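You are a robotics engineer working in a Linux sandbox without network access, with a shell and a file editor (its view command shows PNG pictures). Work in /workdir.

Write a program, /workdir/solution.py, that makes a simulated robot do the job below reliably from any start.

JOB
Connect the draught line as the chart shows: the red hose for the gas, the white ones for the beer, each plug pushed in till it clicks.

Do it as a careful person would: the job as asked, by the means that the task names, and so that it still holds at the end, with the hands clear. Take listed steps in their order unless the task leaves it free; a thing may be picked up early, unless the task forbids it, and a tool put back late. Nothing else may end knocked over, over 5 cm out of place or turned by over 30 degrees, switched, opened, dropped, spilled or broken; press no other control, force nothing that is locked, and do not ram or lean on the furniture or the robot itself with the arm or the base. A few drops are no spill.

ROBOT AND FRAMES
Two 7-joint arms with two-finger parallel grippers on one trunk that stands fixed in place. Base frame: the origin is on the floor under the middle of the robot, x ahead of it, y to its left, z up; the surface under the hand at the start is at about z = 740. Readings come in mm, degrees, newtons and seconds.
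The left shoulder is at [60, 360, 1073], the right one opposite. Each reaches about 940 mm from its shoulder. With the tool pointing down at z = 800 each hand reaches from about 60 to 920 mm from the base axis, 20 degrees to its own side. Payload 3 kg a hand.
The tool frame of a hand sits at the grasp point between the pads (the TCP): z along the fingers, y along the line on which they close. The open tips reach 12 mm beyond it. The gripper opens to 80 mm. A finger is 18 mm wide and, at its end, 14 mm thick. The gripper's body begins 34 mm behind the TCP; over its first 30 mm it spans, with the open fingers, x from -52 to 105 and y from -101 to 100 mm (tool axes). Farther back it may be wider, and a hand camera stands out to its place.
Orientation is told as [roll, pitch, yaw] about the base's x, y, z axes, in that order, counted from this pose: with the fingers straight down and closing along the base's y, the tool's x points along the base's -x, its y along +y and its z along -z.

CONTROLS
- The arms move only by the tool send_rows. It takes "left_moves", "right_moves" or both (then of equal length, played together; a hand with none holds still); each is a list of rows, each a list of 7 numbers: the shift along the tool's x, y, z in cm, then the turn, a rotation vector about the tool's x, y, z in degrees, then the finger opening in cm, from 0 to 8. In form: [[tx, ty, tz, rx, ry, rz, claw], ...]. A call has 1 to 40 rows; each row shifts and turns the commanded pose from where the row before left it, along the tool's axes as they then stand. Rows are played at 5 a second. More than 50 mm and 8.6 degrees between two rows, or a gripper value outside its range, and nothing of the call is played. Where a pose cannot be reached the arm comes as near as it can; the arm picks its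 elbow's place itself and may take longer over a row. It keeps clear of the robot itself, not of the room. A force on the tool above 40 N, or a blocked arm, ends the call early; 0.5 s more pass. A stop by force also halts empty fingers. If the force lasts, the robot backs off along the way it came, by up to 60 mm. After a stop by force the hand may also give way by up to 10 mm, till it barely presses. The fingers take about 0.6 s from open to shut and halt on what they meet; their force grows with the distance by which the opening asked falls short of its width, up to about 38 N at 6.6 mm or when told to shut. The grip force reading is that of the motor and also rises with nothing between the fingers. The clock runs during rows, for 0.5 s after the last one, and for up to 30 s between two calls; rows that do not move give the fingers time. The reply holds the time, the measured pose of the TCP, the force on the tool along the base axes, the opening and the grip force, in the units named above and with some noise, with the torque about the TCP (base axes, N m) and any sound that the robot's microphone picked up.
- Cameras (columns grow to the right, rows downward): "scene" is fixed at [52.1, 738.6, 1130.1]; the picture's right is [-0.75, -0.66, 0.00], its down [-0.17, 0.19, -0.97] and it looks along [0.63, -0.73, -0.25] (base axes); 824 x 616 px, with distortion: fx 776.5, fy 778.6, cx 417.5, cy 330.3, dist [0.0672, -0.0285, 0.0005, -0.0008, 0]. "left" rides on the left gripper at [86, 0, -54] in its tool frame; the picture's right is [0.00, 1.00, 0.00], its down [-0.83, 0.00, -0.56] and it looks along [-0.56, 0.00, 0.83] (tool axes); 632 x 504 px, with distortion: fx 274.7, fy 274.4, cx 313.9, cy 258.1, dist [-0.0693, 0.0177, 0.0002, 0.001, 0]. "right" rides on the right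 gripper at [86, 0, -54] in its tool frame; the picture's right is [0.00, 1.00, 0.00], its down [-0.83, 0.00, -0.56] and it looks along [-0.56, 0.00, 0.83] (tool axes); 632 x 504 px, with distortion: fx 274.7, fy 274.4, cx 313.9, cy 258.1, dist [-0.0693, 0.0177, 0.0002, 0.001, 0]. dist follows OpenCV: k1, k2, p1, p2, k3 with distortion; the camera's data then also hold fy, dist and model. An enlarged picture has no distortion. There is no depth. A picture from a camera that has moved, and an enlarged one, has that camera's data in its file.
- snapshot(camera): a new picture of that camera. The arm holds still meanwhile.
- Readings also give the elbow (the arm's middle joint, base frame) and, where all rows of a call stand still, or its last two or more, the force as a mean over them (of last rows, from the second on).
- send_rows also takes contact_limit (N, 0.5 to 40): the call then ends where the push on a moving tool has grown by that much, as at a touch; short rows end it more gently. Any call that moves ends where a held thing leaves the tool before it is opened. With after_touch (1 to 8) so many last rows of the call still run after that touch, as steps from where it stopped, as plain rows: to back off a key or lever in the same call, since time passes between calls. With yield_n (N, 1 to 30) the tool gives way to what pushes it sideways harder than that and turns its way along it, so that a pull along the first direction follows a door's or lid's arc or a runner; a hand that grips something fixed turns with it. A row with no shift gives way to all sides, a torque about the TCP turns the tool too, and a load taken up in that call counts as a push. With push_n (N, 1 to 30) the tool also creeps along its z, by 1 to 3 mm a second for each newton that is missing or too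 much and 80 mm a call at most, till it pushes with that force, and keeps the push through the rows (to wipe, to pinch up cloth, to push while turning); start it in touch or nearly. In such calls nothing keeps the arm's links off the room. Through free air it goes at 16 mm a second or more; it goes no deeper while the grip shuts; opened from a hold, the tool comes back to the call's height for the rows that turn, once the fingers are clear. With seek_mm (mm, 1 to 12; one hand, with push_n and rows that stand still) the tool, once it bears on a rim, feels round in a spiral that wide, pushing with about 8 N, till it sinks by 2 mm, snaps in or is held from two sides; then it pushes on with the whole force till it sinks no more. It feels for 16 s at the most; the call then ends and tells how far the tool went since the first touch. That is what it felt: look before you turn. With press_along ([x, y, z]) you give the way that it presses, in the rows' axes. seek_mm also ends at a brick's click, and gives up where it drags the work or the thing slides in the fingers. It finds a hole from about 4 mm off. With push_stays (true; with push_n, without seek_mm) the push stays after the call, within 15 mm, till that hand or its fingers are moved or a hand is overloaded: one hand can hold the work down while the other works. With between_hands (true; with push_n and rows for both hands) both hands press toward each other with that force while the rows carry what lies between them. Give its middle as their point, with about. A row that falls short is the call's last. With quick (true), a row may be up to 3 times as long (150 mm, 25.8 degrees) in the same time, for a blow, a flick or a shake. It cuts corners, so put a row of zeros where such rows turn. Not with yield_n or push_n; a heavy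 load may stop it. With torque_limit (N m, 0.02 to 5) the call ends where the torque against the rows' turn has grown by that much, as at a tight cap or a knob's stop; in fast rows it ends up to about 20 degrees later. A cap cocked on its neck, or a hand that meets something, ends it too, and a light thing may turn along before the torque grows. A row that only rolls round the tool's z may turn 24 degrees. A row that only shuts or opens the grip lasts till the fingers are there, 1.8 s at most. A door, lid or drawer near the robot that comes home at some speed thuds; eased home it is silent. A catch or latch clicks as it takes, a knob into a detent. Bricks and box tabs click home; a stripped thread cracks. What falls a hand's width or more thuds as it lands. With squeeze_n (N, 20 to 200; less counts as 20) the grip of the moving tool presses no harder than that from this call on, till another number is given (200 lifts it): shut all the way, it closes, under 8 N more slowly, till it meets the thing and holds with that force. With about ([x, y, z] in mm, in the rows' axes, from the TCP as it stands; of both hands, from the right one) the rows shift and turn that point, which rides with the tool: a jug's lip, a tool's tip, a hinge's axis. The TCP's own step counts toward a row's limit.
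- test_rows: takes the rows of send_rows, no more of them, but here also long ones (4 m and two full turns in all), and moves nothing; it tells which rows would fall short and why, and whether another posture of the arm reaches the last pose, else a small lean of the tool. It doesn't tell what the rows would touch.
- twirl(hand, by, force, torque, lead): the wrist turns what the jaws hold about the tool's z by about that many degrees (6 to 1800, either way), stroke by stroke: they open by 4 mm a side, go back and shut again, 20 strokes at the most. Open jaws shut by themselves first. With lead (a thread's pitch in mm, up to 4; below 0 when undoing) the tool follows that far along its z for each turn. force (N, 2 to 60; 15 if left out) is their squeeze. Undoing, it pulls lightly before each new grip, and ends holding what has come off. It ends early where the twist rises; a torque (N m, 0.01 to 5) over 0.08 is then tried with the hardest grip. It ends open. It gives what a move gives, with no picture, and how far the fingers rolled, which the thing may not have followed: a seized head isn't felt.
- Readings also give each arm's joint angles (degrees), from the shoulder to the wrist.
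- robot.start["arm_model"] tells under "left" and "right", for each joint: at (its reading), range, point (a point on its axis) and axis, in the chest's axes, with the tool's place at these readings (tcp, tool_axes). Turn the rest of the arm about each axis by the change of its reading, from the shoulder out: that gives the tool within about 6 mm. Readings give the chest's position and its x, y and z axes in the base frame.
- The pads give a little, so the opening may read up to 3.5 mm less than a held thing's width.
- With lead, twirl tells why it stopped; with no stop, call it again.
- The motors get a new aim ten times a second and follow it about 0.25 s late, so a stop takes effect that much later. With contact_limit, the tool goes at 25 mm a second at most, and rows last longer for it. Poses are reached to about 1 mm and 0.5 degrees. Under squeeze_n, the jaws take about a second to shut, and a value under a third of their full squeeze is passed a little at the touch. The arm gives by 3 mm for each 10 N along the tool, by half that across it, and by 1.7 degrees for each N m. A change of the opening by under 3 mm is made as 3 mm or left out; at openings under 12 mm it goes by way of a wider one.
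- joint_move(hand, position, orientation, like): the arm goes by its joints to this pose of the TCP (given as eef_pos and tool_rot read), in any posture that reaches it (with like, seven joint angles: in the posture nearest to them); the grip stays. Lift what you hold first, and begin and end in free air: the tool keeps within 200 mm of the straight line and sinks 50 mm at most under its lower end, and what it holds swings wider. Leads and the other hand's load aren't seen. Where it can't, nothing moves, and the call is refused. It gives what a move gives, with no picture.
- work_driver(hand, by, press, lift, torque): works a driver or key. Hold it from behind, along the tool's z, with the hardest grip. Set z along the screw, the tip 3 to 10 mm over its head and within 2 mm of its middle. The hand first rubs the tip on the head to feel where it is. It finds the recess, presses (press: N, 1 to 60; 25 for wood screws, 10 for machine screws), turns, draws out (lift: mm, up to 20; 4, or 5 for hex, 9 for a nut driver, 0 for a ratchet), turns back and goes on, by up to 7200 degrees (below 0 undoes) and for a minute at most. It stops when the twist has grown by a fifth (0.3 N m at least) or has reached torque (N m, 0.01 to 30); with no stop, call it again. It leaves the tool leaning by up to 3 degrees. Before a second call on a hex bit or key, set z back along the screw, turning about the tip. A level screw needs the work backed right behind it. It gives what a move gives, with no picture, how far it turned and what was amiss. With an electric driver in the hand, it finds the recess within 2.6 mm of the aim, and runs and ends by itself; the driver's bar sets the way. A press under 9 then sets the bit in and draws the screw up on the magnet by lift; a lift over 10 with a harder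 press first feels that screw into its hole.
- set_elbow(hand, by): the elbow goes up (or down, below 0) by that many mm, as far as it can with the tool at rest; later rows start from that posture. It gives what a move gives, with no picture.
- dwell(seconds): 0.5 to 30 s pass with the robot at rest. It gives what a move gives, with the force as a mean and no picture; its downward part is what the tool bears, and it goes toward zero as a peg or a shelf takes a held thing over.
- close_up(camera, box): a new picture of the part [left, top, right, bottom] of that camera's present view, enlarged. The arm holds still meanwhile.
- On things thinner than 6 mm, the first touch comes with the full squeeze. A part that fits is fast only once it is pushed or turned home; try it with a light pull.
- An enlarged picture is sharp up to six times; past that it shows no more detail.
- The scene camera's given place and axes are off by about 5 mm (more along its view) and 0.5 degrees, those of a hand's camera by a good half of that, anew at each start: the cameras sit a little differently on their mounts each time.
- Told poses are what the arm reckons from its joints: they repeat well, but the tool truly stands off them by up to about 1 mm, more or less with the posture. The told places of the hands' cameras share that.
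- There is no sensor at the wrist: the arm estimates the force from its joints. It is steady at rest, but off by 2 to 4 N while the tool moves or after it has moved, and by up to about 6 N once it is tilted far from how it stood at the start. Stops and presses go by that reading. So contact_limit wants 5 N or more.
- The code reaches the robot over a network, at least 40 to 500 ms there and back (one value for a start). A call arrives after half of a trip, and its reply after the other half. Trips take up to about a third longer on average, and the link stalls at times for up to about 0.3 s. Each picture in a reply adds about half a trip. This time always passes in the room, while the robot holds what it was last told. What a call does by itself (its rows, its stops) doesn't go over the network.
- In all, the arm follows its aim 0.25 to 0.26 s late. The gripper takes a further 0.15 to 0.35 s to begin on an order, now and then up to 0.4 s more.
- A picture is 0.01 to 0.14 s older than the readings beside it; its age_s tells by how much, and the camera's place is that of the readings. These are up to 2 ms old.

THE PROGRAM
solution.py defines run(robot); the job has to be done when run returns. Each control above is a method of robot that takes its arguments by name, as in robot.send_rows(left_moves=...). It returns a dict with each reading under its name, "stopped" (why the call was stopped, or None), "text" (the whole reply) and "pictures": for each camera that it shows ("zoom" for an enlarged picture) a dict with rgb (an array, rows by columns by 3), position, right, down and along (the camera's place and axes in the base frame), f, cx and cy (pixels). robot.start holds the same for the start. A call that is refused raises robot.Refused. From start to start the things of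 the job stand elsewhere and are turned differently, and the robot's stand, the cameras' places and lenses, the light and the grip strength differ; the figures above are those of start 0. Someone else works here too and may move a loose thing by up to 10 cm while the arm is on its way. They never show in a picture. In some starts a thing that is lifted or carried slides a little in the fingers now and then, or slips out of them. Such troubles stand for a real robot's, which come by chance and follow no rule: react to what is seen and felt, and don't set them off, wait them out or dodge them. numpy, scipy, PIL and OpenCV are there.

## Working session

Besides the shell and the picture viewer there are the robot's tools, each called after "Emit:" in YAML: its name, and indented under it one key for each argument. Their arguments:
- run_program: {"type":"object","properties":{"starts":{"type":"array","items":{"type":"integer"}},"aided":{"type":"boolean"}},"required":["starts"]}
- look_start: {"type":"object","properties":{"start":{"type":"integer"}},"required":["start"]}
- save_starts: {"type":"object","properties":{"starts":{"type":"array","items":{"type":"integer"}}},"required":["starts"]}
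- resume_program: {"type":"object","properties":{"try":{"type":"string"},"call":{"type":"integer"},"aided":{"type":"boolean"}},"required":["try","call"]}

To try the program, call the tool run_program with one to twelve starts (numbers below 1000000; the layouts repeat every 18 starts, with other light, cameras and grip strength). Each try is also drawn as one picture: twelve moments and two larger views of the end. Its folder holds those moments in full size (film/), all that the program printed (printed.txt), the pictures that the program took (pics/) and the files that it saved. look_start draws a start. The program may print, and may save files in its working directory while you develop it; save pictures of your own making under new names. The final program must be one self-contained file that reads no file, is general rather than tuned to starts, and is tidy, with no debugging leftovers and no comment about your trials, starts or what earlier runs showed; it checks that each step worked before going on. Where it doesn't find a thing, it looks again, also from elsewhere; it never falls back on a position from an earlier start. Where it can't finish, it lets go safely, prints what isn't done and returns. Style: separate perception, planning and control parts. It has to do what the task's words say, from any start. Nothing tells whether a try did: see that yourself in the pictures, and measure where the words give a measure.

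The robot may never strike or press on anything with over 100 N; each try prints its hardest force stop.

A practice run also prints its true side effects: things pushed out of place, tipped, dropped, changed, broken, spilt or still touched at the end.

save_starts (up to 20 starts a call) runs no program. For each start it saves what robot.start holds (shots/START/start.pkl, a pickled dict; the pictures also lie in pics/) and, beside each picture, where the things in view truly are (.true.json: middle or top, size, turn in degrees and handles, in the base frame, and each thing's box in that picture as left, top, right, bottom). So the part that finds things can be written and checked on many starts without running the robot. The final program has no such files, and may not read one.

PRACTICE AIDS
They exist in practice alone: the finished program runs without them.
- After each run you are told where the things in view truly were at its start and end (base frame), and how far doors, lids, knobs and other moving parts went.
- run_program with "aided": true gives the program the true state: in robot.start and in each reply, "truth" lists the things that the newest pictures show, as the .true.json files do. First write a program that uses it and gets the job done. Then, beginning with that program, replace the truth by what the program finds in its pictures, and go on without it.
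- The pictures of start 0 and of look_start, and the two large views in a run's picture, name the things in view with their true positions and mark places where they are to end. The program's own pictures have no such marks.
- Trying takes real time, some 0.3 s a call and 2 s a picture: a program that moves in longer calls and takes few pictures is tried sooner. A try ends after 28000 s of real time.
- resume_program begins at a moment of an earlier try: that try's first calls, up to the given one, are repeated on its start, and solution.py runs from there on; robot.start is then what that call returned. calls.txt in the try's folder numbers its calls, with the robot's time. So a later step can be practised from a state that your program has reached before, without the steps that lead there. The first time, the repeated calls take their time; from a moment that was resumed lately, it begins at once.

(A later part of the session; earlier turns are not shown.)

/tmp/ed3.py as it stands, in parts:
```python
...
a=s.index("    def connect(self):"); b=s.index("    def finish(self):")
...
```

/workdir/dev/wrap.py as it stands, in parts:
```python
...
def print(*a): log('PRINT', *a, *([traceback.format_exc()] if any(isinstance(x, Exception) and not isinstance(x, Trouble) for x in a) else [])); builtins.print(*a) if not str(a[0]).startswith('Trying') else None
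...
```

```bash
cd /workdir && sed -n 1560,1900p solution.py
```

```text
        """The cost of going on with each other loose hose where it is."""
        return {other: fencing(scene, line, chain_of(other)) + 2 * BLOCKED * (other in hose.beneath)
                for other in scene.hoses if other is not hose and not other.ports}

    def least_cost(task):
        hose, line, delay = task
        return delay + 0.6 * spent[line] + 1.0 + sum(min(cost, 4.0) for cost in hindrances(hose, line).values())

    def offers(hose, line):
        """(cost, move) of the ways to get on with a hose."""
        planner, hindering = Planner(scene, hose, line, arms, failed, random), hindrances(hose, line)
        if not planner.ports:
            return []
        shift_cost = 0.2 + 0.4 * spent[line]
        unsure = hose.ports and hose.colour == "white" and hose.certainty < 6 - spent[line]
        found = [] if unsure else [(move.cost, move) for move in planner.insertions()]
        if not found or found[0][0] > 1.2 + shift_cost:
            found += [(move.cost + shift_cost + planner.sequel_cost(move), move) for move in planner.shifts()]
        for other, cost in hindering.items():
            if cost > 4.0:
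                found += [(move.cost + shift_cost + 3.5 - cost, move)
                          for move in Clearer(scene, other, line, arms, failed, random).shifts()]
        return [(cost + sum(hindering.values()), move) for cost, move in found]

    best = None
    for hose, line, delay in sorted(open_tasks(scene), key=least_cost):
        if best and best.cost < least_cost((hose, line, delay)) + 0.5:
            break
        for cost, move in offers(hose, line):
            move = replace(move, cost=cost + delay + 0.6 * spent[line], line=line)
            best = move if best is None or move.cost < best.cost else best
    return best


# ---------------------------------------------------------------------------------------------
# Control
# ---------------------------------------------------------------------------------------------

CAMERA_MOUNT = np.array([86.0, 0.0, -54.0, 0.0, 0.0, 0.0])
PUSH = 28.0


class Hand:
    """One arm with its gripper and camera. Rows count from the pose last told, which is kept here."""

    def __init__(self, robot, side):
        self.robot, self.side = robot, side
        self.arm = Arm(robot.start, side)
        self.mount = CAMERA_MOUNT
        self.clicked = self.popped = False      # the sounds of a plug that goes home and of one that comes out
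        self.note(robot.start)
        self.aim, self.opening = (self.position, self.axes), 80.0
        self.lens = robot.start["pictures"][side]
        self.lens_axes = {key: self.axes.T @ self.lens[key] for key in ("right", "down", "along")}
        self.parked = False

    def note(self, reply):
        self.position = np.array(reply[self.side + "_eef_pos"], float)
        self.axes = Rotation.from_euler("xyz", reply[self.side + "_tool_rot"], degrees=True).as_matrix() @ FINGERS_DOWN
        self.width = reply[self.side + "_grip_width"]
        self.report = reply["text"]
        sounds = " ".join(re.findall(r"^heard.*", self.report, re.MULTILINE))
        self.clicked |= "snap" in sounds or "click" in sounds
        self.popped |= "pop" in sounds

    def rows_through(self, poses, step, turn):
        place, axes = self.aim
        rows = []
        for goal, goal_axes in poses:
            whole = Rotation.from_matrix(axes.T @ goal_axes).as_rotvec(degrees=True)
            count = int(max(1, np.ceil(np.linalg.norm(goal - place) / step), np.ceil(np.linalg.norm(whole) / turn)))
            for _ in range(count):
                rows.append([*(axes.T @ (goal - place) / count / 10), *(whole / count), self.opening / 10])
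                axes = axes @ Rotation.from_rotvec(whole / count, degrees=True).as_matrix()
            place = goal
        return np.array(rows).tolist()

    def send(self, rows, **options):
        """Play rows; returns whether they ran to their end."""
        self.parked = False
        for first in range(0, len(rows), 40):
            reply = self.robot.send_rows(**{self.side + "_moves": rows[first:first + 40]}, **options)
            self.note(reply)
            place, axes = self.aim
            for row in rows[first:first + 40]:
                place = place + 10 * axes @ row[:3]
                axes = axes @ Rotation.from_rotvec(row[3:6], degrees=True).as_matrix()
            short = np.linalg.norm(place - self.position) > 4 or np.trace(axes.T @ self.axes) < 2.995
            self.aim = (self.position, self.axes) if reply["stopped"] or short or "push_n" in options else (place, axes)
            if reply["stopped"] or short and "push_n" not in options:
                return False
        return True

    def move(self, *poses, step=40.0, turn=8.0, **options):
        return self.send(self.rows_through(poses, step, turn), **options)

    def shift(self, offset, **options):
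        return self.move((self.aim[0] + offset, self.aim[1]), **options)

    def in_reach(self, *poses):
        rows = self.rows_through(poses, 1000.0, 90.0)
        return "fall short" not in self.robot.test_rows(**{self.side + "_moves": rows})["text"]

    def grip(self, opening):
        self.opening = opening
        self.send([[0, 0, 0, 0, 0, 0, opening / 10]] * 2)

    def press(self, rows, force, **options):
        """Play rows while pressing toward the appliances, and hold still for a second after them."""
        self.send(rows + [[0, 0, 0, 0, 0, 0, self.opening / 10]] * 5, push_n=force,
                  press_along=(self.axes.T @ X).tolist(), **options)

    def seek(self):
        """Feel round for a socket ahead and push in; returns whether it was found."""
        self.press([], PUSH, seek_mm=6)
        told = re.search(r"since the first touch: \[(.*?)\]", self.report)
        went = np.array(told[1].split(","), float) if told else np.zeros(3)
        return (went[0] > 3.5 or "bears again" in self.report) and abs(went @ self.axes[:, 1]) < 3.5

    def settle(self):
        """With no load on the hand, it stands where it was last told to."""
        self.aim = self.position, self.axes

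    def rise(self):
        if self.position[2] < HOVER_Z - 5:
            self.shift((HOVER_Z - self.aim[0][2]) * Z)

    def swing(self, place, axes, yaw):
        """Move by the joints, into the posture that suits that yaw; returns whether the hand arrived."""
        self.parked = False
        posture, _ = self.arm.posture(place, axes, yaw)
        angles = Rotation.from_matrix(axes @ FINGERS_DOWN).as_euler("xyz", degrees=True)
        try:
            self.note(self.robot.joint_move(hand=self.side, position=place.tolist(), orientation=angles.tolist(),
                                            like=posture.tolist()))
        except self.robot.Refused:
            return False
        arrived = np.linalg.norm(self.position - place) < 5
        self.aim = (place, axes) if arrived else (self.position, self.axes)
        return arrived

    def jump(self, *goal):
        """Go to a (place, axes, yaw) high above the bench, if need be by way of an easy pose."""
        easy = np.array([500.0, -100.0 * self.arm.sign, BENCH_Z + 380]), FINGERS_DOWN, 0.0
        if not (self.swing(*goal) or self.swing(*easy) and self.swing(*goal)):
            raise Trouble(f"the {self.side} hand cannot get there")

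    def park(self):
        if not self.parked:
            self.rise()
            self.jump(np.array([350.0, -480.0 * self.arm.sign, BENCH_Z + 380]), FINGERS_DOWN, 0.0)
            self.parked = True

    def place_camera(self, eye, yaw, tilt, roll=0.0):
        axes = hand_axes(yaw, tilt, roll)
        self.jump(eye - axes @ self.mount[:3], axes, yaw)

    def look(self, points=None):
        """A picture; with `points`, an enlarged one of the part that holds them."""
        if points is None:
            reply = self.robot.snapshot(camera=self.side)
        else:
            lens = dict(self.lens, **{key: self.axes @ axis for key, axis in self.lens_axes.items()})
            uv = View(lens, self.position, self.axes, self.mount).project(points)
            size = np.array(self.lens["rgb"].shape[1::-1])
            low = np.clip(uv.min(axis=0), 0, size - 60)
            high = np.clip(uv.max(axis=0), low + 60, size)
            reply = self.robot.close_up(camera=self.side, box=np.r_[low, high].astype(int).tolist())
        return View(next(iter(reply["pictures"].values())), self.position, self.axes, self.mount)

    def look_round(self, point, reach):
        return self.look(point + np.c_[grid((-reach, reach), (-reach, reach)), np.zeros(4)])


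def hover(hand, grip, height):
    """Bring the upright, open hand over the place of a grip."""
    hand.jump(np.r_[grip.start[:2], HOVER_Z], hand_axes(grip.start[2]), grip.start[2])
    hand.opening = grip.opening
    if not hand.shift((BENCH_Z + height - HOVER_Z) * Z):
        raise Trouble("the place is out of reach")


def look_from_beside(hand, scene, point, yaw):
    """Views of a point from one side of the hand's place: one, or none if there is no room."""
    above, axes = hand.aim
    beside = max((above + side * axes[:, 1] for side in (-100, 100)),
                 key=lambda place: min(scene.firm_gap(place, axes), 20) - hand.arm.strain(place, axes, yaw))
    views = [hand.look_round(point, 35)] if scene.firm_gap(beside, axes) > 5 and hand.move((beside, axes)) else []
    hand.move((above, axes))
    return views


def aim_at_plug(hand, scene, move):
    """Look at the plug from several places; returns the pose in which to grip it and the plug as seen."""
    grip, colour = move.grip, move.hose.colour
    seen = move.hose.ends[grip.link > 0]
    hover(hand, grip, 140)
    views = [hand.look_round(seen.centre, 40)]
    plug, contrast = fit_plug(views, colour, seen, 8)
    if contrast < 0.7 or abs(plug.yaw - seen.yaw) > 15:
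        raise Trouble("the plug is not where it was")
    if grip.kind == INSERT:
        views += look_from_beside(hand, scene, plug.centre, grip.start[2])
    place, axes = hold_pose(scene, grip, plug)
    if not hand.move((place + 55 * Z, axes), step=20):
        raise Trouble("the plug is out of reach")
    views.append(hand.look_round(plug.centre, 30))
    plug, contrast = fit_plug(views, colour, plug, 2)
    if contrast < 0.55:
        raise Trouble("the plug has moved")
    return hold_pose(scene, grip, plug), plug


def aim_at_stretch(hand, move):
    """Look along the stretch of hose from close by; returns the pose in which to grip it."""
    grip = move.grip
    hover(hand, grip, 80)
    spot = move.hose.points[np.linalg.norm(move.hose.points[:, :2] - grip.start[:2], axis=1).argmin()]
    spot = np.r_[grip.start[:2], spot[2]]
    shift, contrast = find_stretch(hand.look_round(spot, 35), move.hose.colour, spot, grip.start[2])
    if contrast < 0.6:
        raise Trouble("the hose is not where it was")
    place, axes = floor_poses(grip.start, 0.0)
    return place + shift * heading(grip.start[2] + 90), axes


def aim_at_rake(hand, move):
    """See from close by that the hose still lies as it did; returns the pose in which to begin raking."""
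    grip, points = move.grip, move.hose.points
    hover(hand, grip, 140)
    k = np.linalg.norm(points[1:-1, :2] - grip.start[:2], axis=1).argmin() + 1
    view = hand.look_round(points[k], 35)
    shift, contrast = find_stretch(view, move.hose.colour, points[k], yaw_of(points[k + 1] - points[k - 1]))
    if contrast < 0.5 or abs(shift) > 4:
        raise Trouble("the hose is not where it was")
    place, axes = floor_poses(grip.start, grip.tilt)
    if not hand.move((np.r_[place[:2], hand.aim[0][2]], axes)):
        raise Trouble("the place is out of reach")
    return place, axes


def aim(hand, scene, move):
    """The pose in which the move begins, and the plug there, if any."""
    grip = move.grip
    if grip.on_plug:
        return aim_at_plug(hand, scene, move)
    return (aim_at_stretch(hand, move) if grip.kind == PULL else aim_at_rake(hand, move)), None


def lower(hand, place, axes):
    """Lower the open fingers to the bench."""
    hand.move((np.r_[place[:2], place[2] + 50], axes), step=20)
    if not hand.move((place, axes), step=10, contact_limit=9) and hand.position[2] > place[2] + 1.5:
        raise Trouble("the fingers met something")


def check_hold(hand, width):
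    if not width - 3.5 < hand.width < width + 2.5:
        raise Trouble(f"the fingers are {hand.width:.0f} mm apart, not {width:.0f}")


def take_hold(hand, grip):
    """Shut the fingers. If they shut on nothing, the hose may be propped up: try further up."""
    hand.grip(0.0)
    for _ in range(2):
        if hand.width < 2:
            hand.grip(grip.opening)
            hand.shift(14 * Z, step=14)
            hand.grip(0.0)
    check_hold(hand, grip.width)


def pick_route(hand, scene, move, first):
    """A route for the move that the arm can play, at best one that leaves the wrist unwound."""
    grip, ending, proof = move.grip, [], []
    if grip.kind == INSERT:
        place, axes = socket_pose(scene.sockets[grip.port], grip.port, grip.roll, HOME + 4)
        ending, proof = [(place, axes)], [(place - 60 * X, axes), (place - 60 * X + 40 * Z, FINGERS_DOWN)]
    for extra in (ending + proof, ending):
        for route in routes(scene, move, hand.arm):
            if hand.in_reach(first, *route, *extra):
                return route
    raise Trouble("the move is out of reach")


def carry(hand, scene, move, route):
    """Take the hose along the route, feeling for snags unless it hangs free."""
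    feeling = {"contact_limit": 14}
    backed_out = hand.aim[0] + backing_out(scene, move), hand.aim[1]
    if not (hand.move(backed_out, route[0], step=18, **feeling)
            and hand.move(*route[1:], step=15, turn=6, **({} if move.grip.kind == HOIST else feeling))):
        raise Trouble("the hose has caught on something or slipped")


def push_home(hand, pose):
    """Push on a plug whose stem is in a socket till it clicks; `pose` gives the hand's pose for a depth."""
    def depth():
        return hand.position[0] - pose(0)[0][0]

    def push():
        hand.shift((HOME + 9 - depth()) * X, step=1.2, contact_limit=34)

    place, axes = pose(0)
    up = np.cross(X, axes[:, 1])
    offset = (hand.position - place) @ up
    if abs(offset) < 2.5:
        push()
    for beyond in (0, 2, 5):        # aslant in the fingers: it straightens as the hand comes in line with the socket
        if not hand.clicked and depth() < HOME - 2:
            hand.press(hand.rows_through([(pose(depth())[0] - np.copysign(beyond, offset) * up, axes)], 0.8, 1.0), PUSH)
    if not hand.clicked and depth() > HOME - 4:
        push()
    if not hand.clicked and depth() > HOME - 2:     # slid back in the fingers: take it anew
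        hand.grip(PLUG_OPENING)
        hand.settle()
        hand.move(pose(HOME - 7), step=3, turn=3)
        hand.grip(0.0)
        push()


def plug_in(hand, socket, grip, tip):
    """Push the plug in hand into the socket till it clicks; `tip` is the end of its stem in the tool frame."""
    def pose(depth):
        axes = hand_axes(0.0, grip.tilt, grip.roll)
        return socket + depth * X - axes @ tip, axes

    hand.clicked = False
    hand.move(pose(-20), step=15, contact_limit=20)
    hand.move(pose(-3), step=10, contact_limit=8)
    check_hold(hand, grip.width)
    if hand.seek() and not hand.clicked:
        push_home(hand, pose)
    if not hand.clicked:
        hand.shift(-10 * X, step=3)
        hand.shift((pose(-20)[0][0] - hand.aim[0][0]) * X, step=10, contact_limit=20)
        hand.settle()
        raise Trouble("the plug does not click")
    hand.press([], PUSH)        # it clicks a little before it is all the way home
    hand.grip(PLUG_OPENING)
    hand.shift(-50 * hand.axes[:, 2], step=15)
```

```bash
cd /workdir && sed -n 1900,2160p solution.py
```

```text
def press_again(hand, place, axes):
    """Grip a plug that stands in its socket, at that pose, and push till it clicks or goes no further."""
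    above = place - 50 * axes[:, 2]
    hand.jump(np.r_[above[:2], HOVER_Z], axes, 0.0)
    hand.opening = PLUG_OPENING
    try:
        if not (hand.move((above + 30 * Z, axes))
                and hand.move((above, axes), (place, axes), step=10, contact_limit=9)):
            raise Trouble("the fingers met something")
        hand.grip(0.0)
        check_hold(hand, 2 * PLUG_RADIUS)
        hand.clicked = False
        if hand.shift(22 * X, step=1.2, contact_limit=34) and not hand.clicked:
            raise Trouble("the plug slides in the fingers")
        hand.press([], PUSH)
    finally:
        hand.grip(PLUG_OPENING)
        hand.shift(-50 * hand.axes[:, 2], step=15, contact_limit=12)
        withdraw(hand)


def carry_back(hand, route):
    """Take what is still in hand back along the route."""
    if hand.width > 2:
        nearest = np.argmin([np.linalg.norm(place - hand.position) + 50 * np.linalg.norm(axes - hand.axes)
                             for place, axes in route])
        hand.move(*route[nearest::-1], step=18, turn=7, contact_limit=20)


def rise_freely(hand):
    """Rise from the bench; returns False, back down again, if a hose has hooked on a finger."""
    start = hand.aim[0][2]
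    for height in (BENCH_Z + 85, HOVER_Z):
        if hand.aim[0][2] < height and not hand.shift((height - hand.aim[0][2]) * Z, step=20, contact_limit=12):
            hand.shift(min(start + 5 - hand.aim[0][2], 0.0) * Z, step=20)
            return False
        hand.opening = 80.0
    return True


def withdraw(hand):
    for opening in (50.0, 80.0, 30.0):
        if rise_freely(hand):
            return
        hand.grip(opening)


def let_go(hand, grip):
    """Put down what the hand still holds, and rise."""
    if hand.opening == 0:
        if hand.width > 2:
            hand.shift(min(floor_height(grip.tilt) + 4 - hand.aim[0][2], 0.0) * Z, step=10, contact_limit=8)
        hand.grip(grip.opening)
    withdraw(hand)


# ---------------------------------------------------------------------------------------------
# The job
# ---------------------------------------------------------------------------------------------

# Views of the sockets, as for the right hand: offset along the row, distance, yaw, tilt, roll.
SOCKET_VIEWS = ((-20, 270, 0, 25, 0), (-50, 260, -30, 22, 0), (110, 260, 0, 28, 0),
                (80, 280, 35, 22, 0), (100, 280, 0, 12, 22), (0, 280, 0, 12, -22))
ROW_LENGTH = 340.0          # roughly, from the filter to the middle of the other half of the row
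SURVEY_TILT = -8.0
SURVEY_OFFSETS = (0, 70, -70, 130, -130)    # tried in turn while no move is found
MOST_MOVES = 60


class Job:
    def __init__(self, robot):
        self.hands = {side: Hand(robot, side) for side in ("left", "right")}
        self.hand = self.hands["right"]
        self.random = np.random.default_rng(0)
        self.sockets = {}       # as each arm reckons them
        self.entered = set()    # the ports to which a plug has been brought
        self.unsure = set()     # those of them in which it may not be home
        self.presses = Counter()
        self.scene = None
        self.viewpoints = list(SURVEY_OFFSETS)
        self.failed = []        # the grips that came to nothing
        self.spent = Counter()  # the moves toward each line since the last click
        # An odd picture can also leave a fit with nothing to work on.
        self.setbacks = Trouble, robot.Refused, ValueError, IndexError

    def use(self, side):
        """Make that hand the working one; the other gets out of its way."""
        self.hands["left" if side == "right" else "right"].park()
        self.hand = self.hands[side]
        self.hand.rise()
        return self.hand

    def find_sockets(self):
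        for x, y in ((450, -150), (520, -60), (420, -260), (450, -150)):
            try:
                hand = self.use("right")
                hand.jump(np.array([x, y, BENCH_Z + 340.0]), FINGERS_DOWN, 0.0)
                rough = find_filter(hand.look())
                if rough is None:
                    raise Trouble("the filter is not in view")
                views = {side: self.view_sockets(side, rough) for side in ("right", "left")}
                self.sockets, mounts = measure_sockets(views, {s: h.mount for s, h in self.hands.items()}, rough[0])
            except self.setbacks as trouble:
                print("Looking again:", trouble)
            else:
                for side, hand in self.hands.items():
                    hand.mount = mounts[side]
                return
        raise Trouble("the sockets were not found")

    def view_sockets(self, side, rough):
        hand, views = self.use(side), []
        sign = hand.arm.sign
        for offset, distance, yaw, tilt, roll in SOCKET_VIEWS:
            target = np.array([rough[0], rough[1] + ROW_LENGTH * (side == "left") + sign * offset, BENCH_Z + 50])
            sight = hand_axes(sign * yaw, tilt, sign * roll) @ [-0.45, 0.0, 0.893]
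            hand.place_camera(target - distance * sight, sign * yaw, tilt, sign * roll)
            views.append(hand.look())
        return views

    def look_down(self, eye):
        """Put the working hand's camera at `eye`, or the other's if that is a stretch for it."""
        axes = hand_axes(0.0, SURVEY_TILT)

        def effort(side):
            strain = self.hands[side].arm.strain(eye - axes @ CAMERA_MOUNT[:3], axes, 0.0)
            return max(strain, 0.9), side != self.hand.side

        hand = self.use(min(self.hands, key=effort))
        hand.place_camera(eye, 0.0, SURVEY_TILT)
        return hand

    def survey(self, aside):
        """Look down on the bench, from so far `aside` of its middle, and trace the hoses."""
        places = np.array(list(self.sockets["right"].values()))
        face_x, middle = places[:, 0].mean(), (places[:, 1].min() + places[:, 1].max()) / 2
        hand = self.look_down(np.array([face_x - 215, middle + aside, BENCH_Z + 420]))
        sockets = self.sockets[hand.side]
        tiles = [hand.look(np.c_[grid((face_x - 340, face_x + 45), middle + np.array(ys)), np.full(4, BENCH_Z)])
                 for ys in ((-385, 12), (-12, 390))]
        bench = BenchMap(tiles, face_x, (middle - 395, middle + 395))
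        area = self.scene.area if self.scene else bench.free_area()
        seated = [seated_end(port, sockets[port]) for port in sorted(self.entered)]
        seated = [end for end in seated if bench.holds_plug(end, COLOUR_OF[end.port])]
        hoses = []
        for colour in ("red", "white"):
            ends = [end for end in seated if COLOUR_OF[end.port] == colour] + find_plugs(bench, colour, seated)
            hoses += trace_hoses(bench, colour, ends, area, self.scene.hoses if self.scene else [])
        note_crossings(bench, hoses)
        self.scene = Scene(sockets, area, hoses, tuple(end.port for end in seated), find_strays(bench, hoses, area))

    def missing(self):
        """The lines of the chart that the last look does not show as connected."""
        if self.scene is None:
            return [ports for _, *ports in CHART]
        astray = {port for hose in self.scene.hoses for port in hose.ports
                  if hose.certainty > 10 and len(hose.ports) == 2 and MATE_OF[port] not in hose.ports}
        return [ports for _, *ports in CHART if not set(ports) <= set(self.scene.taken) - astray]

    def carry_out(self, move):
        grip = move.grip
        hand = self.use(grip.side)
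        try:
            (place, axes), plug = aim(hand, self.scene, move)
            route = pick_route(hand, self.scene, move, (place, axes))
            lower(hand, place, axes)
            if grip.kind != RAKE:
                take_hold(hand, grip)
            tip = plug and (plug.tip - hand.position) @ hand.axes * [1, 0, 1]
            try:
                carry(hand, self.scene, move, route)
                if grip.kind == INSERT:
                    self.entered.add(grip.port)
                    self.unsure.add(grip.port)
                    plug_in(hand, self.sockets[grip.side][grip.port], grip, tip)
                    self.unsure.remove(grip.port)
            except Trouble:
                carry_back(hand, route)
                raise
        finally:
            let_go(hand, grip)

    def advance(self):
        """Choose the next move and carry it out."""
        arms = {side: hand.arm for side, hand in self.hands.items()}
        move = choose_move(self.scene, arms, self.failed, self.spent, self.random)
        if move is None:
            raise Trouble("no way to go on is in sight")
        self.viewpoints = list(SURVEY_OFFSETS)
        self.spent[move.line] += 1
        self.failed.append(move.grip)
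        self.carry_out(move)
        self.failed.pop()
        if move.grip.kind == INSERT:
            self.spent.clear()

    def plug_to_press(self):
        """A port whose plug may not be home and can be gripped, or None. A pop puts them all in doubt."""
        for hand in self.hands.values():
            if hand.popped:
                self.unsure |= self.entered
                self.presses.clear()
            hand.popped = False
        return next((port for port in self.scene.taken
                     if port in self.unsure and self.presses[port] < 2 and regrip_pose(self.scene, port)), None)

    def press_home(self, port):
        self.viewpoints = list(SURVEY_OFFSETS)
        self.presses[port] += 1
        place, axes = regrip_pose(self.scene, port)
        hand = self.use("left" if place[1] > 0 else "right")
        press_again(hand, place + self.sockets[hand.side][port] - self.scene.sockets[port], axes)
        self.unsure.remove(port)

    def connect(self):
        for _ in range(MOST_MOVES):
            try:
                self.survey(aside=self.viewpoints.pop(0))
                port = self.plug_to_press()
                if port:
                    self.press_home(port)
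                elif self.missing():
                    self.advance()
                else:
                    return
            except self.setbacks as trouble:
                print("Trying anew:", trouble)
            if not self.viewpoints:
                return

    def finish(self):
        for hand in self.hands.values():
            try:
                hand.park()
            except self.setbacks as trouble:
                print("A hand is not parked:", trouble)

    def report(self):
        missing = self.missing()
        for _, *ports in CHART:
            if ports in missing:
                print("Not done: {} to {}".format(*ports))
            elif self.unsure & set(ports):
                print("Connected, but a plug may not be all the way home: {} to {}".format(*ports))
        if not missing:
            print("All four lines are connected.")


def run(robot):
    job = Job(robot)
    try:
        job.find_sockets()
        job.connect()
    except Trouble as trouble:
        print("Giving up:", trouble)
    job.finish()
    job.report()
```

```bash
cd /workdir && cat > dev/unused.py <<'E'
import ast,collections,re
src=open('/workdir/solution.py').read()
t=ast.parse(src)
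uses=collections.Counter()
for n in ast.walk(t):
    if isinstance(n,ast.Name) and isinstance(n.ctx,ast.Load): uses[n.id]+=1
    if isinstance(n,ast.Attribute) and isinstance(n.ctx,ast.Load): uses[n.attr]+=1
defs=[]
for n in ast.walk(t):
    if isinstance(n,(ast.FunctionDef,ast.ClassDef)): defs.append((n.name,n.lineno))
    if isinstance(n,ast.Name) and isinstance(n.ctx,ast.Store): defs.append((n.id,n.lineno))
    if isinstance(n,ast.Attribute) and isinstance(n.ctx,ast.Store): defs.append((n.attr,n.lineno))
    if isinstance(n,ast.alias): defs.append(((n.asname or n.name),0))
for d,l in defs:
    if not uses[d] and d not in('_','__init__','run'): print('unused',d,l)
# per function unused locals / args
for f in ast.walk(t):
    if isinstance(f,ast.FunctionDef):
        ld={n.id for n in ast.walk(f) if isinstance(n,ast.Name) and isinstance(n.ctx,ast.Load)}
        st={n.id for n in ast.walk(f) if isinstance(n,ast.Name) and isinstance(n.ctx,ast.Store)}|{a.arg for a in f.args.args}
        u=st-ld-{'_','self'}
        if u: print(f.name,u)
E
python dev/unused.py; md5sum solution.py; cp solution.py old/final_candidate_1.py
```

```text
unused functools 0
b20dbdd26500ed9aad7b1ef7694b9dd1  solution.py
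```

Emit:
run_program:
  starts: [162,163,164,165,166,167,168,169,170]

```text
start 162: the program ran to its end; ended at 608 s after 280 calls; force stops 0; side effects: none; picture: runs/048_start162/film.png
truly, at the start (base frame, mm): red hose middle [642.0, 176.0, 744.0]; hose plug middle [573.0, 66.0, 748.0], turned -22.0 degrees; hose plug middle [622.0, 40.0, 748.0], turned -19.0 degrees; white hose middle [482.0, 223.0, 744.0]; hose plug middle [448.0, 93.0, 748.0], turned 1.0 degrees; hose plug middle [504.0, 90.0, 748.0], turned 1.0 degrees; white hose middle [599.0, -208.0, 744.0]; hose plug middle [579.0, -75.0, 748.0], turned 0.0 degrees; hose plug middle [635.0, -79.0, 748.0], turned 0.0 degrees; white hose middle [491.0, -154.0, 744.0]; hose plug middle [476.0, -20.0, 748.0], turned -2.0 degrees; hose plug middle [532.0, -26.0, 748.0], turned -2.0 degrees; stubby bottle middle [647.0, 407.0, 824.0], turned -15.0 degrees; notched divider middle [515.0, 395.0, 780.0], turned 0.0 degrees; stubby bottle middle [647.0, 493.0, 824.0], turned -40.0 degrees; stubby bottle middle [733.0, 407.0, 824.0], turned -65.0 degrees
truly, at the end (base frame, mm): red hose middle [552.0, 239.0, 769.0]; hose plug middle [679.0, 199.0, 792.0], turned -73.0 degrees; hose plug middle [679.0, 300.0, 792.0], turned -90.0 degrees; white hose middle [569.0, 13.0, 774.0]; hose plug middle [679.0, -126.0, 792.0], turned -49.0 degrees; hose plug middle [679.0, 151.0, 792.0], turned -149.0 degrees; white hose middle [565.0, -148.0, 768.0]; hose plug middle [679.0, -27.0, 792.0], turned -74.0 degrees; hose plug middle [679.0, -270.0, 792.0], turned 32.0 degrees; white hose middle [560.0, -68.0, 769.0]; hose plug middle [679.0, 37.0, 792.0], turned -85.0 degrees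; hose plug middle [679.0, -174.0, 792.0], turned -60.0 degrees; thumb nut middle [462.0, 480.0, 747.0], turned -90.0 degrees; notched divider middle [515.0, 395.0, 780.0], turned 0.0 degrees; thumb nut middle [462.0, 535.0, 747.0], turned -90.0 degrees; locking peg middle [517.0, 496.0, 749.0], turned -90.0 degrees
All four lines are connected.

start 163: the program ran to its end; ended at 971 s after 401 calls; force stops 0; side effects: none; picture: runs/048_start163/film.png
truly, at the start (base frame, mm): red hose middle [579.0, 228.0, 744.0]; hose plug middle [540.0, 99.0, 748.0], turned -2.0 degrees; hose plug middle [596.0, 94.0, 748.0], turned -1.0 degrees; white hose middle [449.0, 239.0, 744.0]; hose plug middle [424.0, 115.0, 748.0], turned -8.0 degrees; hose plug middle [480.0, 107.0, 748.0], turned -6.0 degrees; white hose middle [588.0, -121.0, 744.0]; hose plug middle [514.0, -18.0, 748.0], turned 40.0 degrees; hose plug middle [560.0, 14.0, 748.0], turned 43.0 degrees; white hose middle [382.0, -263.0, 744.0]; hose plug middle [429.0, -137.0, 748.0], turned -30.0 degrees; hose plug middle [476.0, -167.0, 748.0], turned -29.0 degrees; stubby bottle middle [597.0, 357.0, 824.0], turned -15.0 degrees; stubby bottle middle [683.0, 357.0, 824.0], turned -65.0 degrees; notched divider middle [465.0, 345.0, 780.0], turned 0.0 degrees; mini keg middle [790.0, 125.0, 805.0], turned 0.0 degrees
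truly, at the end (base frame, mm): red hose middle [501.0, 202.0, 771.0]; hose plug middle [629.0, 149.0, 792.0], turned -90.0 degrees; hose plug middle [629.0, 250.0, 792.0], turned -90.0 degrees; white hose middle [518.0, -42.0, 775.0]; hose plug middle [629.0, -176.0, 792.0], turned -88.0 degrees; hose plug middle [629.0, 101.0, 792.0], turned -174.0 degrees; white hose middle [516.0, -185.0, 773.0]; hose plug middle [629.0, -77.0, 792.0], turned -95.0 degrees; hose plug middle [629.0, -320.0, 792.0], turned -84.0 degrees; white hose middle [510.0, -117.0, 768.0]; hose plug middle [629.0, -13.0, 792.0], turned -86.0 degrees; hose plug middle [629.0, -224.0, 792.0], turned 46.0 degrees; thumb nut middle [412.0, 485.0, 747.0], turned -90.0 degrees; thumb nut middle [412.0, 430.0, 747.0], turned -90.0 degrees; notched divider middle [465.0, 345.0, 780.0], turned 0.0 degrees; locking peg middle [467.0, 446.0, 749.0], turned -90.0 degrees
Trying anew: the plug does not click
All four lines are connected.

start 164: the program ran to its end; ended at 876 s after 360 calls; force stops 0; side effects: none; picture: runs/048_start164/film.png
truly, at the start (base frame, mm): red hose middle [576.0, 358.0, 744.0]; hose plug middle [570.0, 230.0, 748.0], turned 23.0 degrees; hose plug middle [622.0, 250.0, 748.0], turned 20.0 degrees; white hose middle [442.0, 266.0, 744.0]; hose plug middle [447.0, 132.0, 748.0], turned 18.0 degrees; hose plug middle [501.0, 145.0, 748.0], turned 18.0 degrees; white hose middle [513.0, -42.0, 744.0]; hose plug middle [562.0, 84.0, 748.0], turned -28.0 degrees; hose plug middle [610.0, 51.0, 748.0], turned -28.0 degrees; white hose middle [471.0, -85.0, 746.0]; hose plug middle [439.0, 44.0, 748.0], turned 1.0 degrees; hose plug middle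 [500.0, 47.0, 749.0], turned -23.0 degrees; stubby bottle middle [647.0, 457.0, 824.0], turned -15.0 degrees; stubby bottle middle [733.0, 457.0, 824.0], turned -65.0 degrees; notched divider middle [515.0, 445.0, 780.0], turned 0.0 degrees; stubby bottle middle [647.0, 543.0, 824.0], turned -40.0 degrees
truly, at the end (base frame, mm): red hose middle [561.0, 320.0, 774.0]; hose plug middle [679.0, 249.0, 792.0], turned -92.0 degrees; hose plug middle [679.0, 350.0, 792.0], turned -90.0 degrees; white hose middle [569.0, 63.0, 773.0]; hose plug middle [679.0, -76.0, 792.0], turned -92.0 degrees; hose plug middle [679.0, 201.0, 792.0], turned -118.0 degrees; white hose middle [560.0, -17.0, 768.0]; hose plug middle [679.0, 87.0, 792.0], turned 29.0 degrees; hose plug middle [679.0, -124.0, 792.0], turned -1.0 degrees; white hose middle [564.0, -97.0, 773.0]; hose plug middle [679.0, 23.0, 792.0], turned -98.0 degrees; hose plug middle [679.0, -220.0, 792.0], turned 75.0 degrees; notched divider middle [515.0, 445.0, 780.0], turned 0.0 degrees; thumb nut middle [462.0, 530.0, 747.0], turned -90.0 degrees; thumb nut middle [462.0, 585.0, 747.0], turned -90.0 degrees; locking peg middle [517.0, 546.0, 749.0], turned -90.0 degrees
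All four lines are connected.

start 165: the program ran to its end; ended at 941 s after 400 calls; force stops 0; side effects: none; picture: runs/048_start165/film.png
truly, at the start (base frame, mm): red hose middle [577.0, 343.0, 744.0]; hose plug middle [609.0, 213.0, 748.0], turned 30.0 degrees; hose plug middle [659.0, 236.0, 748.0], turned 32.0 degrees; white hose middle [609.0, 254.0, 752.0]; hose plug middle [521.0, 153.0, 748.0], turned -17.0 degrees; hose plug middle [572.0, 128.0, 748.0], turned -30.0 degrees; white hose middle [697.0, -199.0, 744.0]; hose plug middle [662.0, -70.0, 748.0], turned 7.0 degrees; hose plug middle [717.0, -67.0, 748.0], turned 7.0 degrees; white hose middle [561.0, -106.0, 744.0]; hose plug middle [493.0, 10.0, 748.0], turned 22.0 degrees; hose plug middle [547.0, 27.0, 748.0], turned 22.0 degrees; notched divider middle [565.0, 445.0, 780.0], turned 0.0 degrees; stubby bottle middle [697.0, 457.0, 824.0], turned -15.0 degrees; thumb nut middle [512.0, 530.0, 747.0], turned -90.0 degrees; locking peg middle [567.0, 546.0, 749.0], turned -90.0 degrees
truly, at the end (base frame, mm): red hose middle [601.0, 303.0, 771.0]; hose plug middle [729.0, 249.0, 792.0], turned -92.0 degrees; hose plug middle [729.0, 350.0, 792.0], turned -90.0 degrees; white hose middle [617.0, 65.0, 779.0]; hose plug middle [729.0, -76.0, 792.0], turned -91.0 degrees; hose plug middle [729.0, 201.0, 792.0], turned 99.0 degrees; white hose middle [616.0, -104.0, 770.0]; hose plug middle [729.0, 22.0, 792.0], turned -75.0 degrees; hose plug middle [729.0, -220.0, 792.0], turned -72.0 degrees; white hose middle [610.0, -18.0, 771.0]; hose plug middle [729.0, 87.0, 792.0], turned -80.0 degrees; hose plug middle [729.0, -124.0, 792.0], turned -70.0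 degrees; notched divider middle [565.0, 445.0, 780.0], turned 0.0 degrees; thumb nut middle [512.0, 530.0, 747.0], turned -90.0 degrees; locking peg middle [567.0, 546.0, 749.0], turned -90.0 degrees
Trying anew: the hose has caught on something or slipped
Trying anew: the hose has caught on something or slipped
Trying anew: the hose has caught on something or slipped
Trying anew: the hose has caught on something or slipped
All four lines are connected.

start 166: the program ran to its end; ended at 2457 s after 969 calls; force stops 0; side effects: none; picture: runs/048_start166/film.png
truly, at the start (base frame, mm): red hose middle [580.0, 205.0, 744.0]; hose plug middle [598.0, 72.0, 748.0], turned 23.0 degrees; hose plug middle [651.0, 91.0, 748.0], turned 23.0 degrees; white hose middle [484.0, 150.0, 744.0]; hose plug middle [457.0, 18.0, 748.0], turned 4.0 degrees; hose plug middle [513.0, 18.0, 748.0], turned 4.0 degrees; white hose middle [655.0, -266.0, 744.0]; hose plug middle [603.0, -156.0, 748.0], turned 36.0 degrees; hose plug middle [652.0, -128.0, 748.0], turned 38.0 degrees; white hose middle [506.0, -193.0, 744.0]; hose plug middle [447.0, -72.0, 748.0], turned 18.0 degrees; hose plug middle [501.0, -59.0, 748.0], turned 18.0 degrees; notched divider middle [515.0, 345.0, 780.0], turned 0.0 degrees; stubby bottle middle [647.0, 357.0, 824.0], turned -15.0 degrees; stubby bottle middle [647.0, 443.0, 824.0], turned -40.0 degrees; stubby bottle middle [733.0, 357.0, 824.0], turned -65.0 degrees
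truly, at the end (base frame, mm): red hose middle [551.0, 200.0, 770.0]; hose plug middle [679.0, 149.0, 792.0], turned -93.0 degrees; hose plug middle [679.0, 250.0, 792.0], turned -89.0 degrees; white hose middle [469.0, -159.0, 734.0]; hose plug middle [374.0, -153.0, 554.0], turned -125.0 degrees; hose plug middle [677.0, -176.0, 792.0], turned -90.0 degrees; white hose middle [566.0, -188.0, 768.0]; hose plug middle [679.0, -77.0, 792.0], turned -51.0 degrees; hose plug middle [679.0, -320.0, 792.0], turned -68.0 degrees; white hose middle [560.0, -119.0, 768.0]; hose plug middle [679.0, -13.0, 792.0], turned -61.0 degrees; hose plug middle [679.0, -224.0, 792.0], turned 17.0 degrees; notched divider middle [515.0, 345.0, 780.0], turned 0.0 degrees; locking peg middle [565.0, 462.0, 749.0], turned -90.0 degrees; stubby bottle middle [647.0, 443.0, 824.0], turned -40.0 degrees; stubby bottle middle [647.0, 357.0, 824.0], turned -15.0 degrees
Trying anew: the hose is not where it was
Trying anew: the hose is not where it was
Trying anew: the hose has caught on something or slipped
Trying anew: the hose has caught on something or slipped
Trying anew: the hose has caught on something or slipped
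Trying anew: the hose has caught on something or slipped
Trying anew: the plug is not where it was
Trying anew: the plug is not where it was
Trying anew: the plug is not where it was
Trying anew: the plug is not where it was
Trying anew: the hose is not where it was
Trying anew: the hose is not where it was
Trying anew: the hose is not where it was
Trying anew: the fingers are 0 mm apart, not 6
Trying anew: the fingers are 0 mm apart, not 6
Trying anew: the fingers are 0 mm apart, not 6
Trying anew: the hose is not where it was
Trying anew: the hose is not where it was
Trying anew: the fingers are 0 mm apart, not 6
Trying anew: the hose is not where it was
Trying anew: the fingers are 0 mm apart, not 6
Trying anew: the hose is not where it was
Trying anew: the hose is not where it was
Trying anew: the fingers are 0 mm apart, not 6
Trying anew: the hose is not where it was
Trying anew: no way to go on is in sight
Trying anew: the plug is not where it was
Connected, but a plug may not be all the way home: CO2 OUT to KEG GAS
Not done: KEG BEER to FILTER IN

start 167: the program ran to its end; ended at 787 s after 322 calls; force stops 0; side effects: none; picture: runs/048_start167/film.png
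truly, at the start (base frame, mm): red hose middle [718.0, 320.0, 744.0]; hose plug middle [655.0, 202.0, 748.0], turned -13.0 degrees; hose plug middle [708.0, 186.0, 748.0], turned -13.0 degrees; white hose middle [557.0, 283.0, 744.0]; hose plug middle [547.0, 149.0, 748.0], turned 11.0 degrees; hose plug middle [603.0, 156.0, 748.0], turned 12.0 degrees; white hose middle [670.0, -151.0, 746.0]; hose plug middle [693.0, -15.0, 749.0], turned -169.0 degrees; hose plug middle [765.0, -53.0, 748.0], turned 137.0 degrees; white hose middle [634.0, -71.0, 744.0]; hose plug middle [564.0, 47.0, 748.0], turned 22.0 degrees; hose plug middle [633.0, 64.0, 748.0], turned 18.0 degrees; notched divider middle [615.0, 495.0, 780.0], turned 0.0 degrees; thumb nut middle [562.0, 580.0, 747.0], turned -90.0 degrees
truly, at the end (base frame, mm): red hose middle [651.0, 350.0, 770.0]; hose plug middle [779.0, 299.0, 792.0], turned -91.0 degrees; hose plug middle [779.0, 400.0, 792.0], turned -90.0 degrees; white hose middle [669.0, 113.0, 774.0]; hose plug middle [779.0, -26.0, 792.0], turned -96.0 degrees; hose plug middle [779.0, 251.0, 792.0], turned -105.0 degrees; white hose middle [665.0, -47.0, 768.0]; hose plug middle [779.0, 73.0, 792.0], turned 76.0 degrees; hose plug middle [779.0, -170.0, 792.0], turned -1.0 degrees; white hose middle [660.0, 32.0, 769.0]; hose plug middle [779.0, 137.0, 792.0], turned -83.0 degrees; hose plug middle [779.0, -74.0, 792.0], turned 93.0 degrees; notched divider middle [615.0, 495.0, 780.0], turned 0.0 degrees
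Trying anew: the fingers met something
All four lines are connected.

start 168: the program ran to its end; ended at 775 s after 329 calls; force stops 0; side effects: none; picture: runs/048_start168/film.png
truly, at the start (base frame, mm): red hose middle [481.0, 192.0, 744.0]; hose plug middle [532.0, 68.0, 748.0], turned 38.0 degrees; hose plug middle [578.0, 100.0, 748.0], turned 39.0 degrees; white hose middle [477.0, 340.0, 745.0]; hose plug middle [469.0, 219.0, 748.0], turned -92.0 degrees; hose plug middle [534.0, 215.0, 748.0], turned -6.0 degrees; white hose middle [604.0, -114.0, 744.0]; hose plug middle [550.0, -4.0, 748.0], turned 35.0 degrees; hose plug middle [599.0, 24.0, 748.0], turned 37.0 degrees; white hose middle [439.0, -168.0, 744.0]; hose plug middle [383.0, -45.0, 748.0], turned 16.0 degrees; hose plug middle [438.0, -34.0, 748.0], turned 16.0 degrees; notched divider middle [465.0, 445.0, 780.0], turned 0.0 degrees; stubby bottle middle [597.0, 457.0, 824.0], turned -15.0 degrees; stubby bottle middle [683.0, 457.0, 824.0], turned -65.0 degrees; stubby bottle middle [597.0, 543.0, 824.0], turned -40.0 degrees
truly, at the end (base frame, mm): red hose middle [501.0, 302.0, 771.0]; hose plug middle [629.0, 249.0, 792.0], turned -90.0 degrees; hose plug middle [629.0, 350.0, 792.0], turned -90.0 degrees; white hose middle [520.0, 55.0, 774.0]; hose plug middle [629.0, -76.0, 792.0], turned -104.0 degrees; hose plug middle [629.0, 201.0, 792.0], turned 92.0 degrees; white hose middle [516.0, -87.0, 768.0]; hose plug middle [629.0, 23.0, 792.0], turned 87.0 degrees; hose plug middle [629.0, -220.0, 792.0], turned 75.0 degrees; white hose middle [510.0, -18.0, 768.0]; hose plug middle [629.0, 87.0, 792.0], turned -70.0 degrees; hose plug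 middle [629.0, -124.0, 792.0], turned -73.0 degrees; notched divider middle [465.0, 445.0, 780.0], turned 0.0 degrees; thumb nut middle [412.0, 530.0, 747.0], turned -90.0 degrees; thumb nut middle [412.0, 585.0, 747.0], turned -90.0 degrees; locking peg middle [467.0, 546.0, 749.0], turned -90.0 degrees
All four lines are connected.

start 169: the program ran to its end; ended at 763 s after 332 calls; force stops 0; side effects: none; picture: runs/048_start169/film.png
truly, at the start (base frame, mm): red hose middle [679.0, 256.0, 744.0]; hose plug middle [653.0, 124.0, 748.0], turned 4.0 degrees; hose plug middle [709.0, 125.0, 748.0], turned 4.0 degrees; white hose middle [488.0, 384.0, 744.0]; hose plug middle [513.0, 252.0, 748.0], turned 27.0 degrees; hose plug middle [565.0, 273.0, 748.0], turned 27.0 degrees; white hose middle [598.0, -89.0, 747.0]; hose plug middle [624.0, 42.0, 749.0], turned -157.0 degrees; hose plug middle [667.0, 25.0, 748.0], turned 158.0 degrees; white hose middle [543.0, -95.0, 744.0]; hose plug middle [518.0, 37.0, 748.0], turned 7.0 degrees; hose plug middle [561.0, 35.0, 748.0], turned 12.0 degrees; notched divider middle [565.0, 495.0, 780.0], turned 0.0 degrees
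truly, at the end (base frame, mm): red hose middle [601.0, 350.0, 771.0]; hose plug middle [729.0, 299.0, 792.0], turned -90.0 degrees; hose plug middle [729.0, 400.0, 792.0], turned -90.0 degrees; white hose middle [619.0, 113.0, 773.0]; hose plug middle [729.0, -26.0, 792.0], turned -103.0 degrees; hose plug middle [729.0, 251.0, 792.0], turned 96.0 degrees; white hose middle [615.0, -48.0, 768.0]; hose plug middle [729.0, 73.0, 792.0], turned -76.0 degrees; hose plug middle [729.0, -170.0, 792.0], turned -67.0 degrees; white hose middle [610.0, 32.0, 768.0]; hose plug middle [729.0, 137.0, 792.0], turned -81.0 degrees; hose plug middle [729.0, -74.0, 792.0], turned -65.0 degrees; notched divider middle [565.0, 495.0, 780.0], turned 0.0 degrees; thumb nut middle [512.0, 580.0, 747.0], turned -90.0 degrees; thumb nut middle [512.0, 635.0, 747.0], turned -90.0 degrees; locking peg middle [567.0, 596.0, 749.0], turned -90.0 degrees
All four lines are connected.

start 170: the program ran to its end; ended at 675 s after 312 calls; force stops 0; side effects: none; picture: runs/048_start170/film.png
truly, at the start (base frame, mm): red hose middle [601.0, 175.0, 744.0]; hose plug middle [621.0, 43.0, 748.0], turned 24.0 degrees; hose plug middle [673.0, 62.0, 748.0], turned 24.0 degrees; white hose middle [490.0, 173.0, 744.0]; hose plug middle [500.0, 39.0, 748.0], turned 20.0 degrees; hose plug middle [554.0, 54.0, 748.0], turned 20.0 degrees; white hose middle [672.0, -203.0, 744.0]; hose plug middle [655.0, -69.0, 748.0], turned -1.0 degrees; hose plug middle [711.0, -74.0, 748.0], turned -1.0 degrees; white hose middle [577.0, -169.0, 744.0]; hose plug middle [550.0, -37.0, 748.0], turned 4.0 degrees; hose plug middle [606.0, -38.0, 748.0], turned 3.0 degrees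; notched divider middle [565.0, 345.0, 780.0], turned 0.0 degrees; stubby bottle middle [697.0, 357.0, 824.0], turned -15.0 degrees; thumb nut middle [512.0, 430.0, 747.0], turned -90.0 degrees; locking peg middle [567.0, 446.0, 749.0], turned -90.0 degrees
truly, at the end (base frame, mm): red hose middle [601.0, 200.0, 769.0]; hose plug middle [729.0, 149.0, 792.0], turned -93.0 degrees; hose plug middle [729.0, 250.0, 792.0], turned -90.0 degrees; white hose middle [619.0, -37.0, 774.0]; hose plug middle [729.0, -176.0, 792.0], turned -89.0 degrees; hose plug middle [729.0, 101.0, 792.0], turned -106.0 degrees; white hose middle [615.0, -198.0, 768.0]; hose plug middle [729.0, -77.0, 792.0], turned -87.0 degrees; hose plug middle [729.0, -320.0, 792.0], turned -46.0 degrees; white hose middle [610.0, -118.0, 769.0]; hose plug middle [729.0, -13.0, 792.0], turned -101.0 degrees; hose plug middle [729.0, -224.0, 792.0], turned -53.0 degrees; thumb nut middle [512.0, 430.0, 747.0], turned -90.0 degrees; notched divider middle [565.0, 345.0, 780.0], turned 0.0 degrees; locking peg middle [567.0, 446.0, 749.0], turned -90.0 degrees
All four lines are connected.
```

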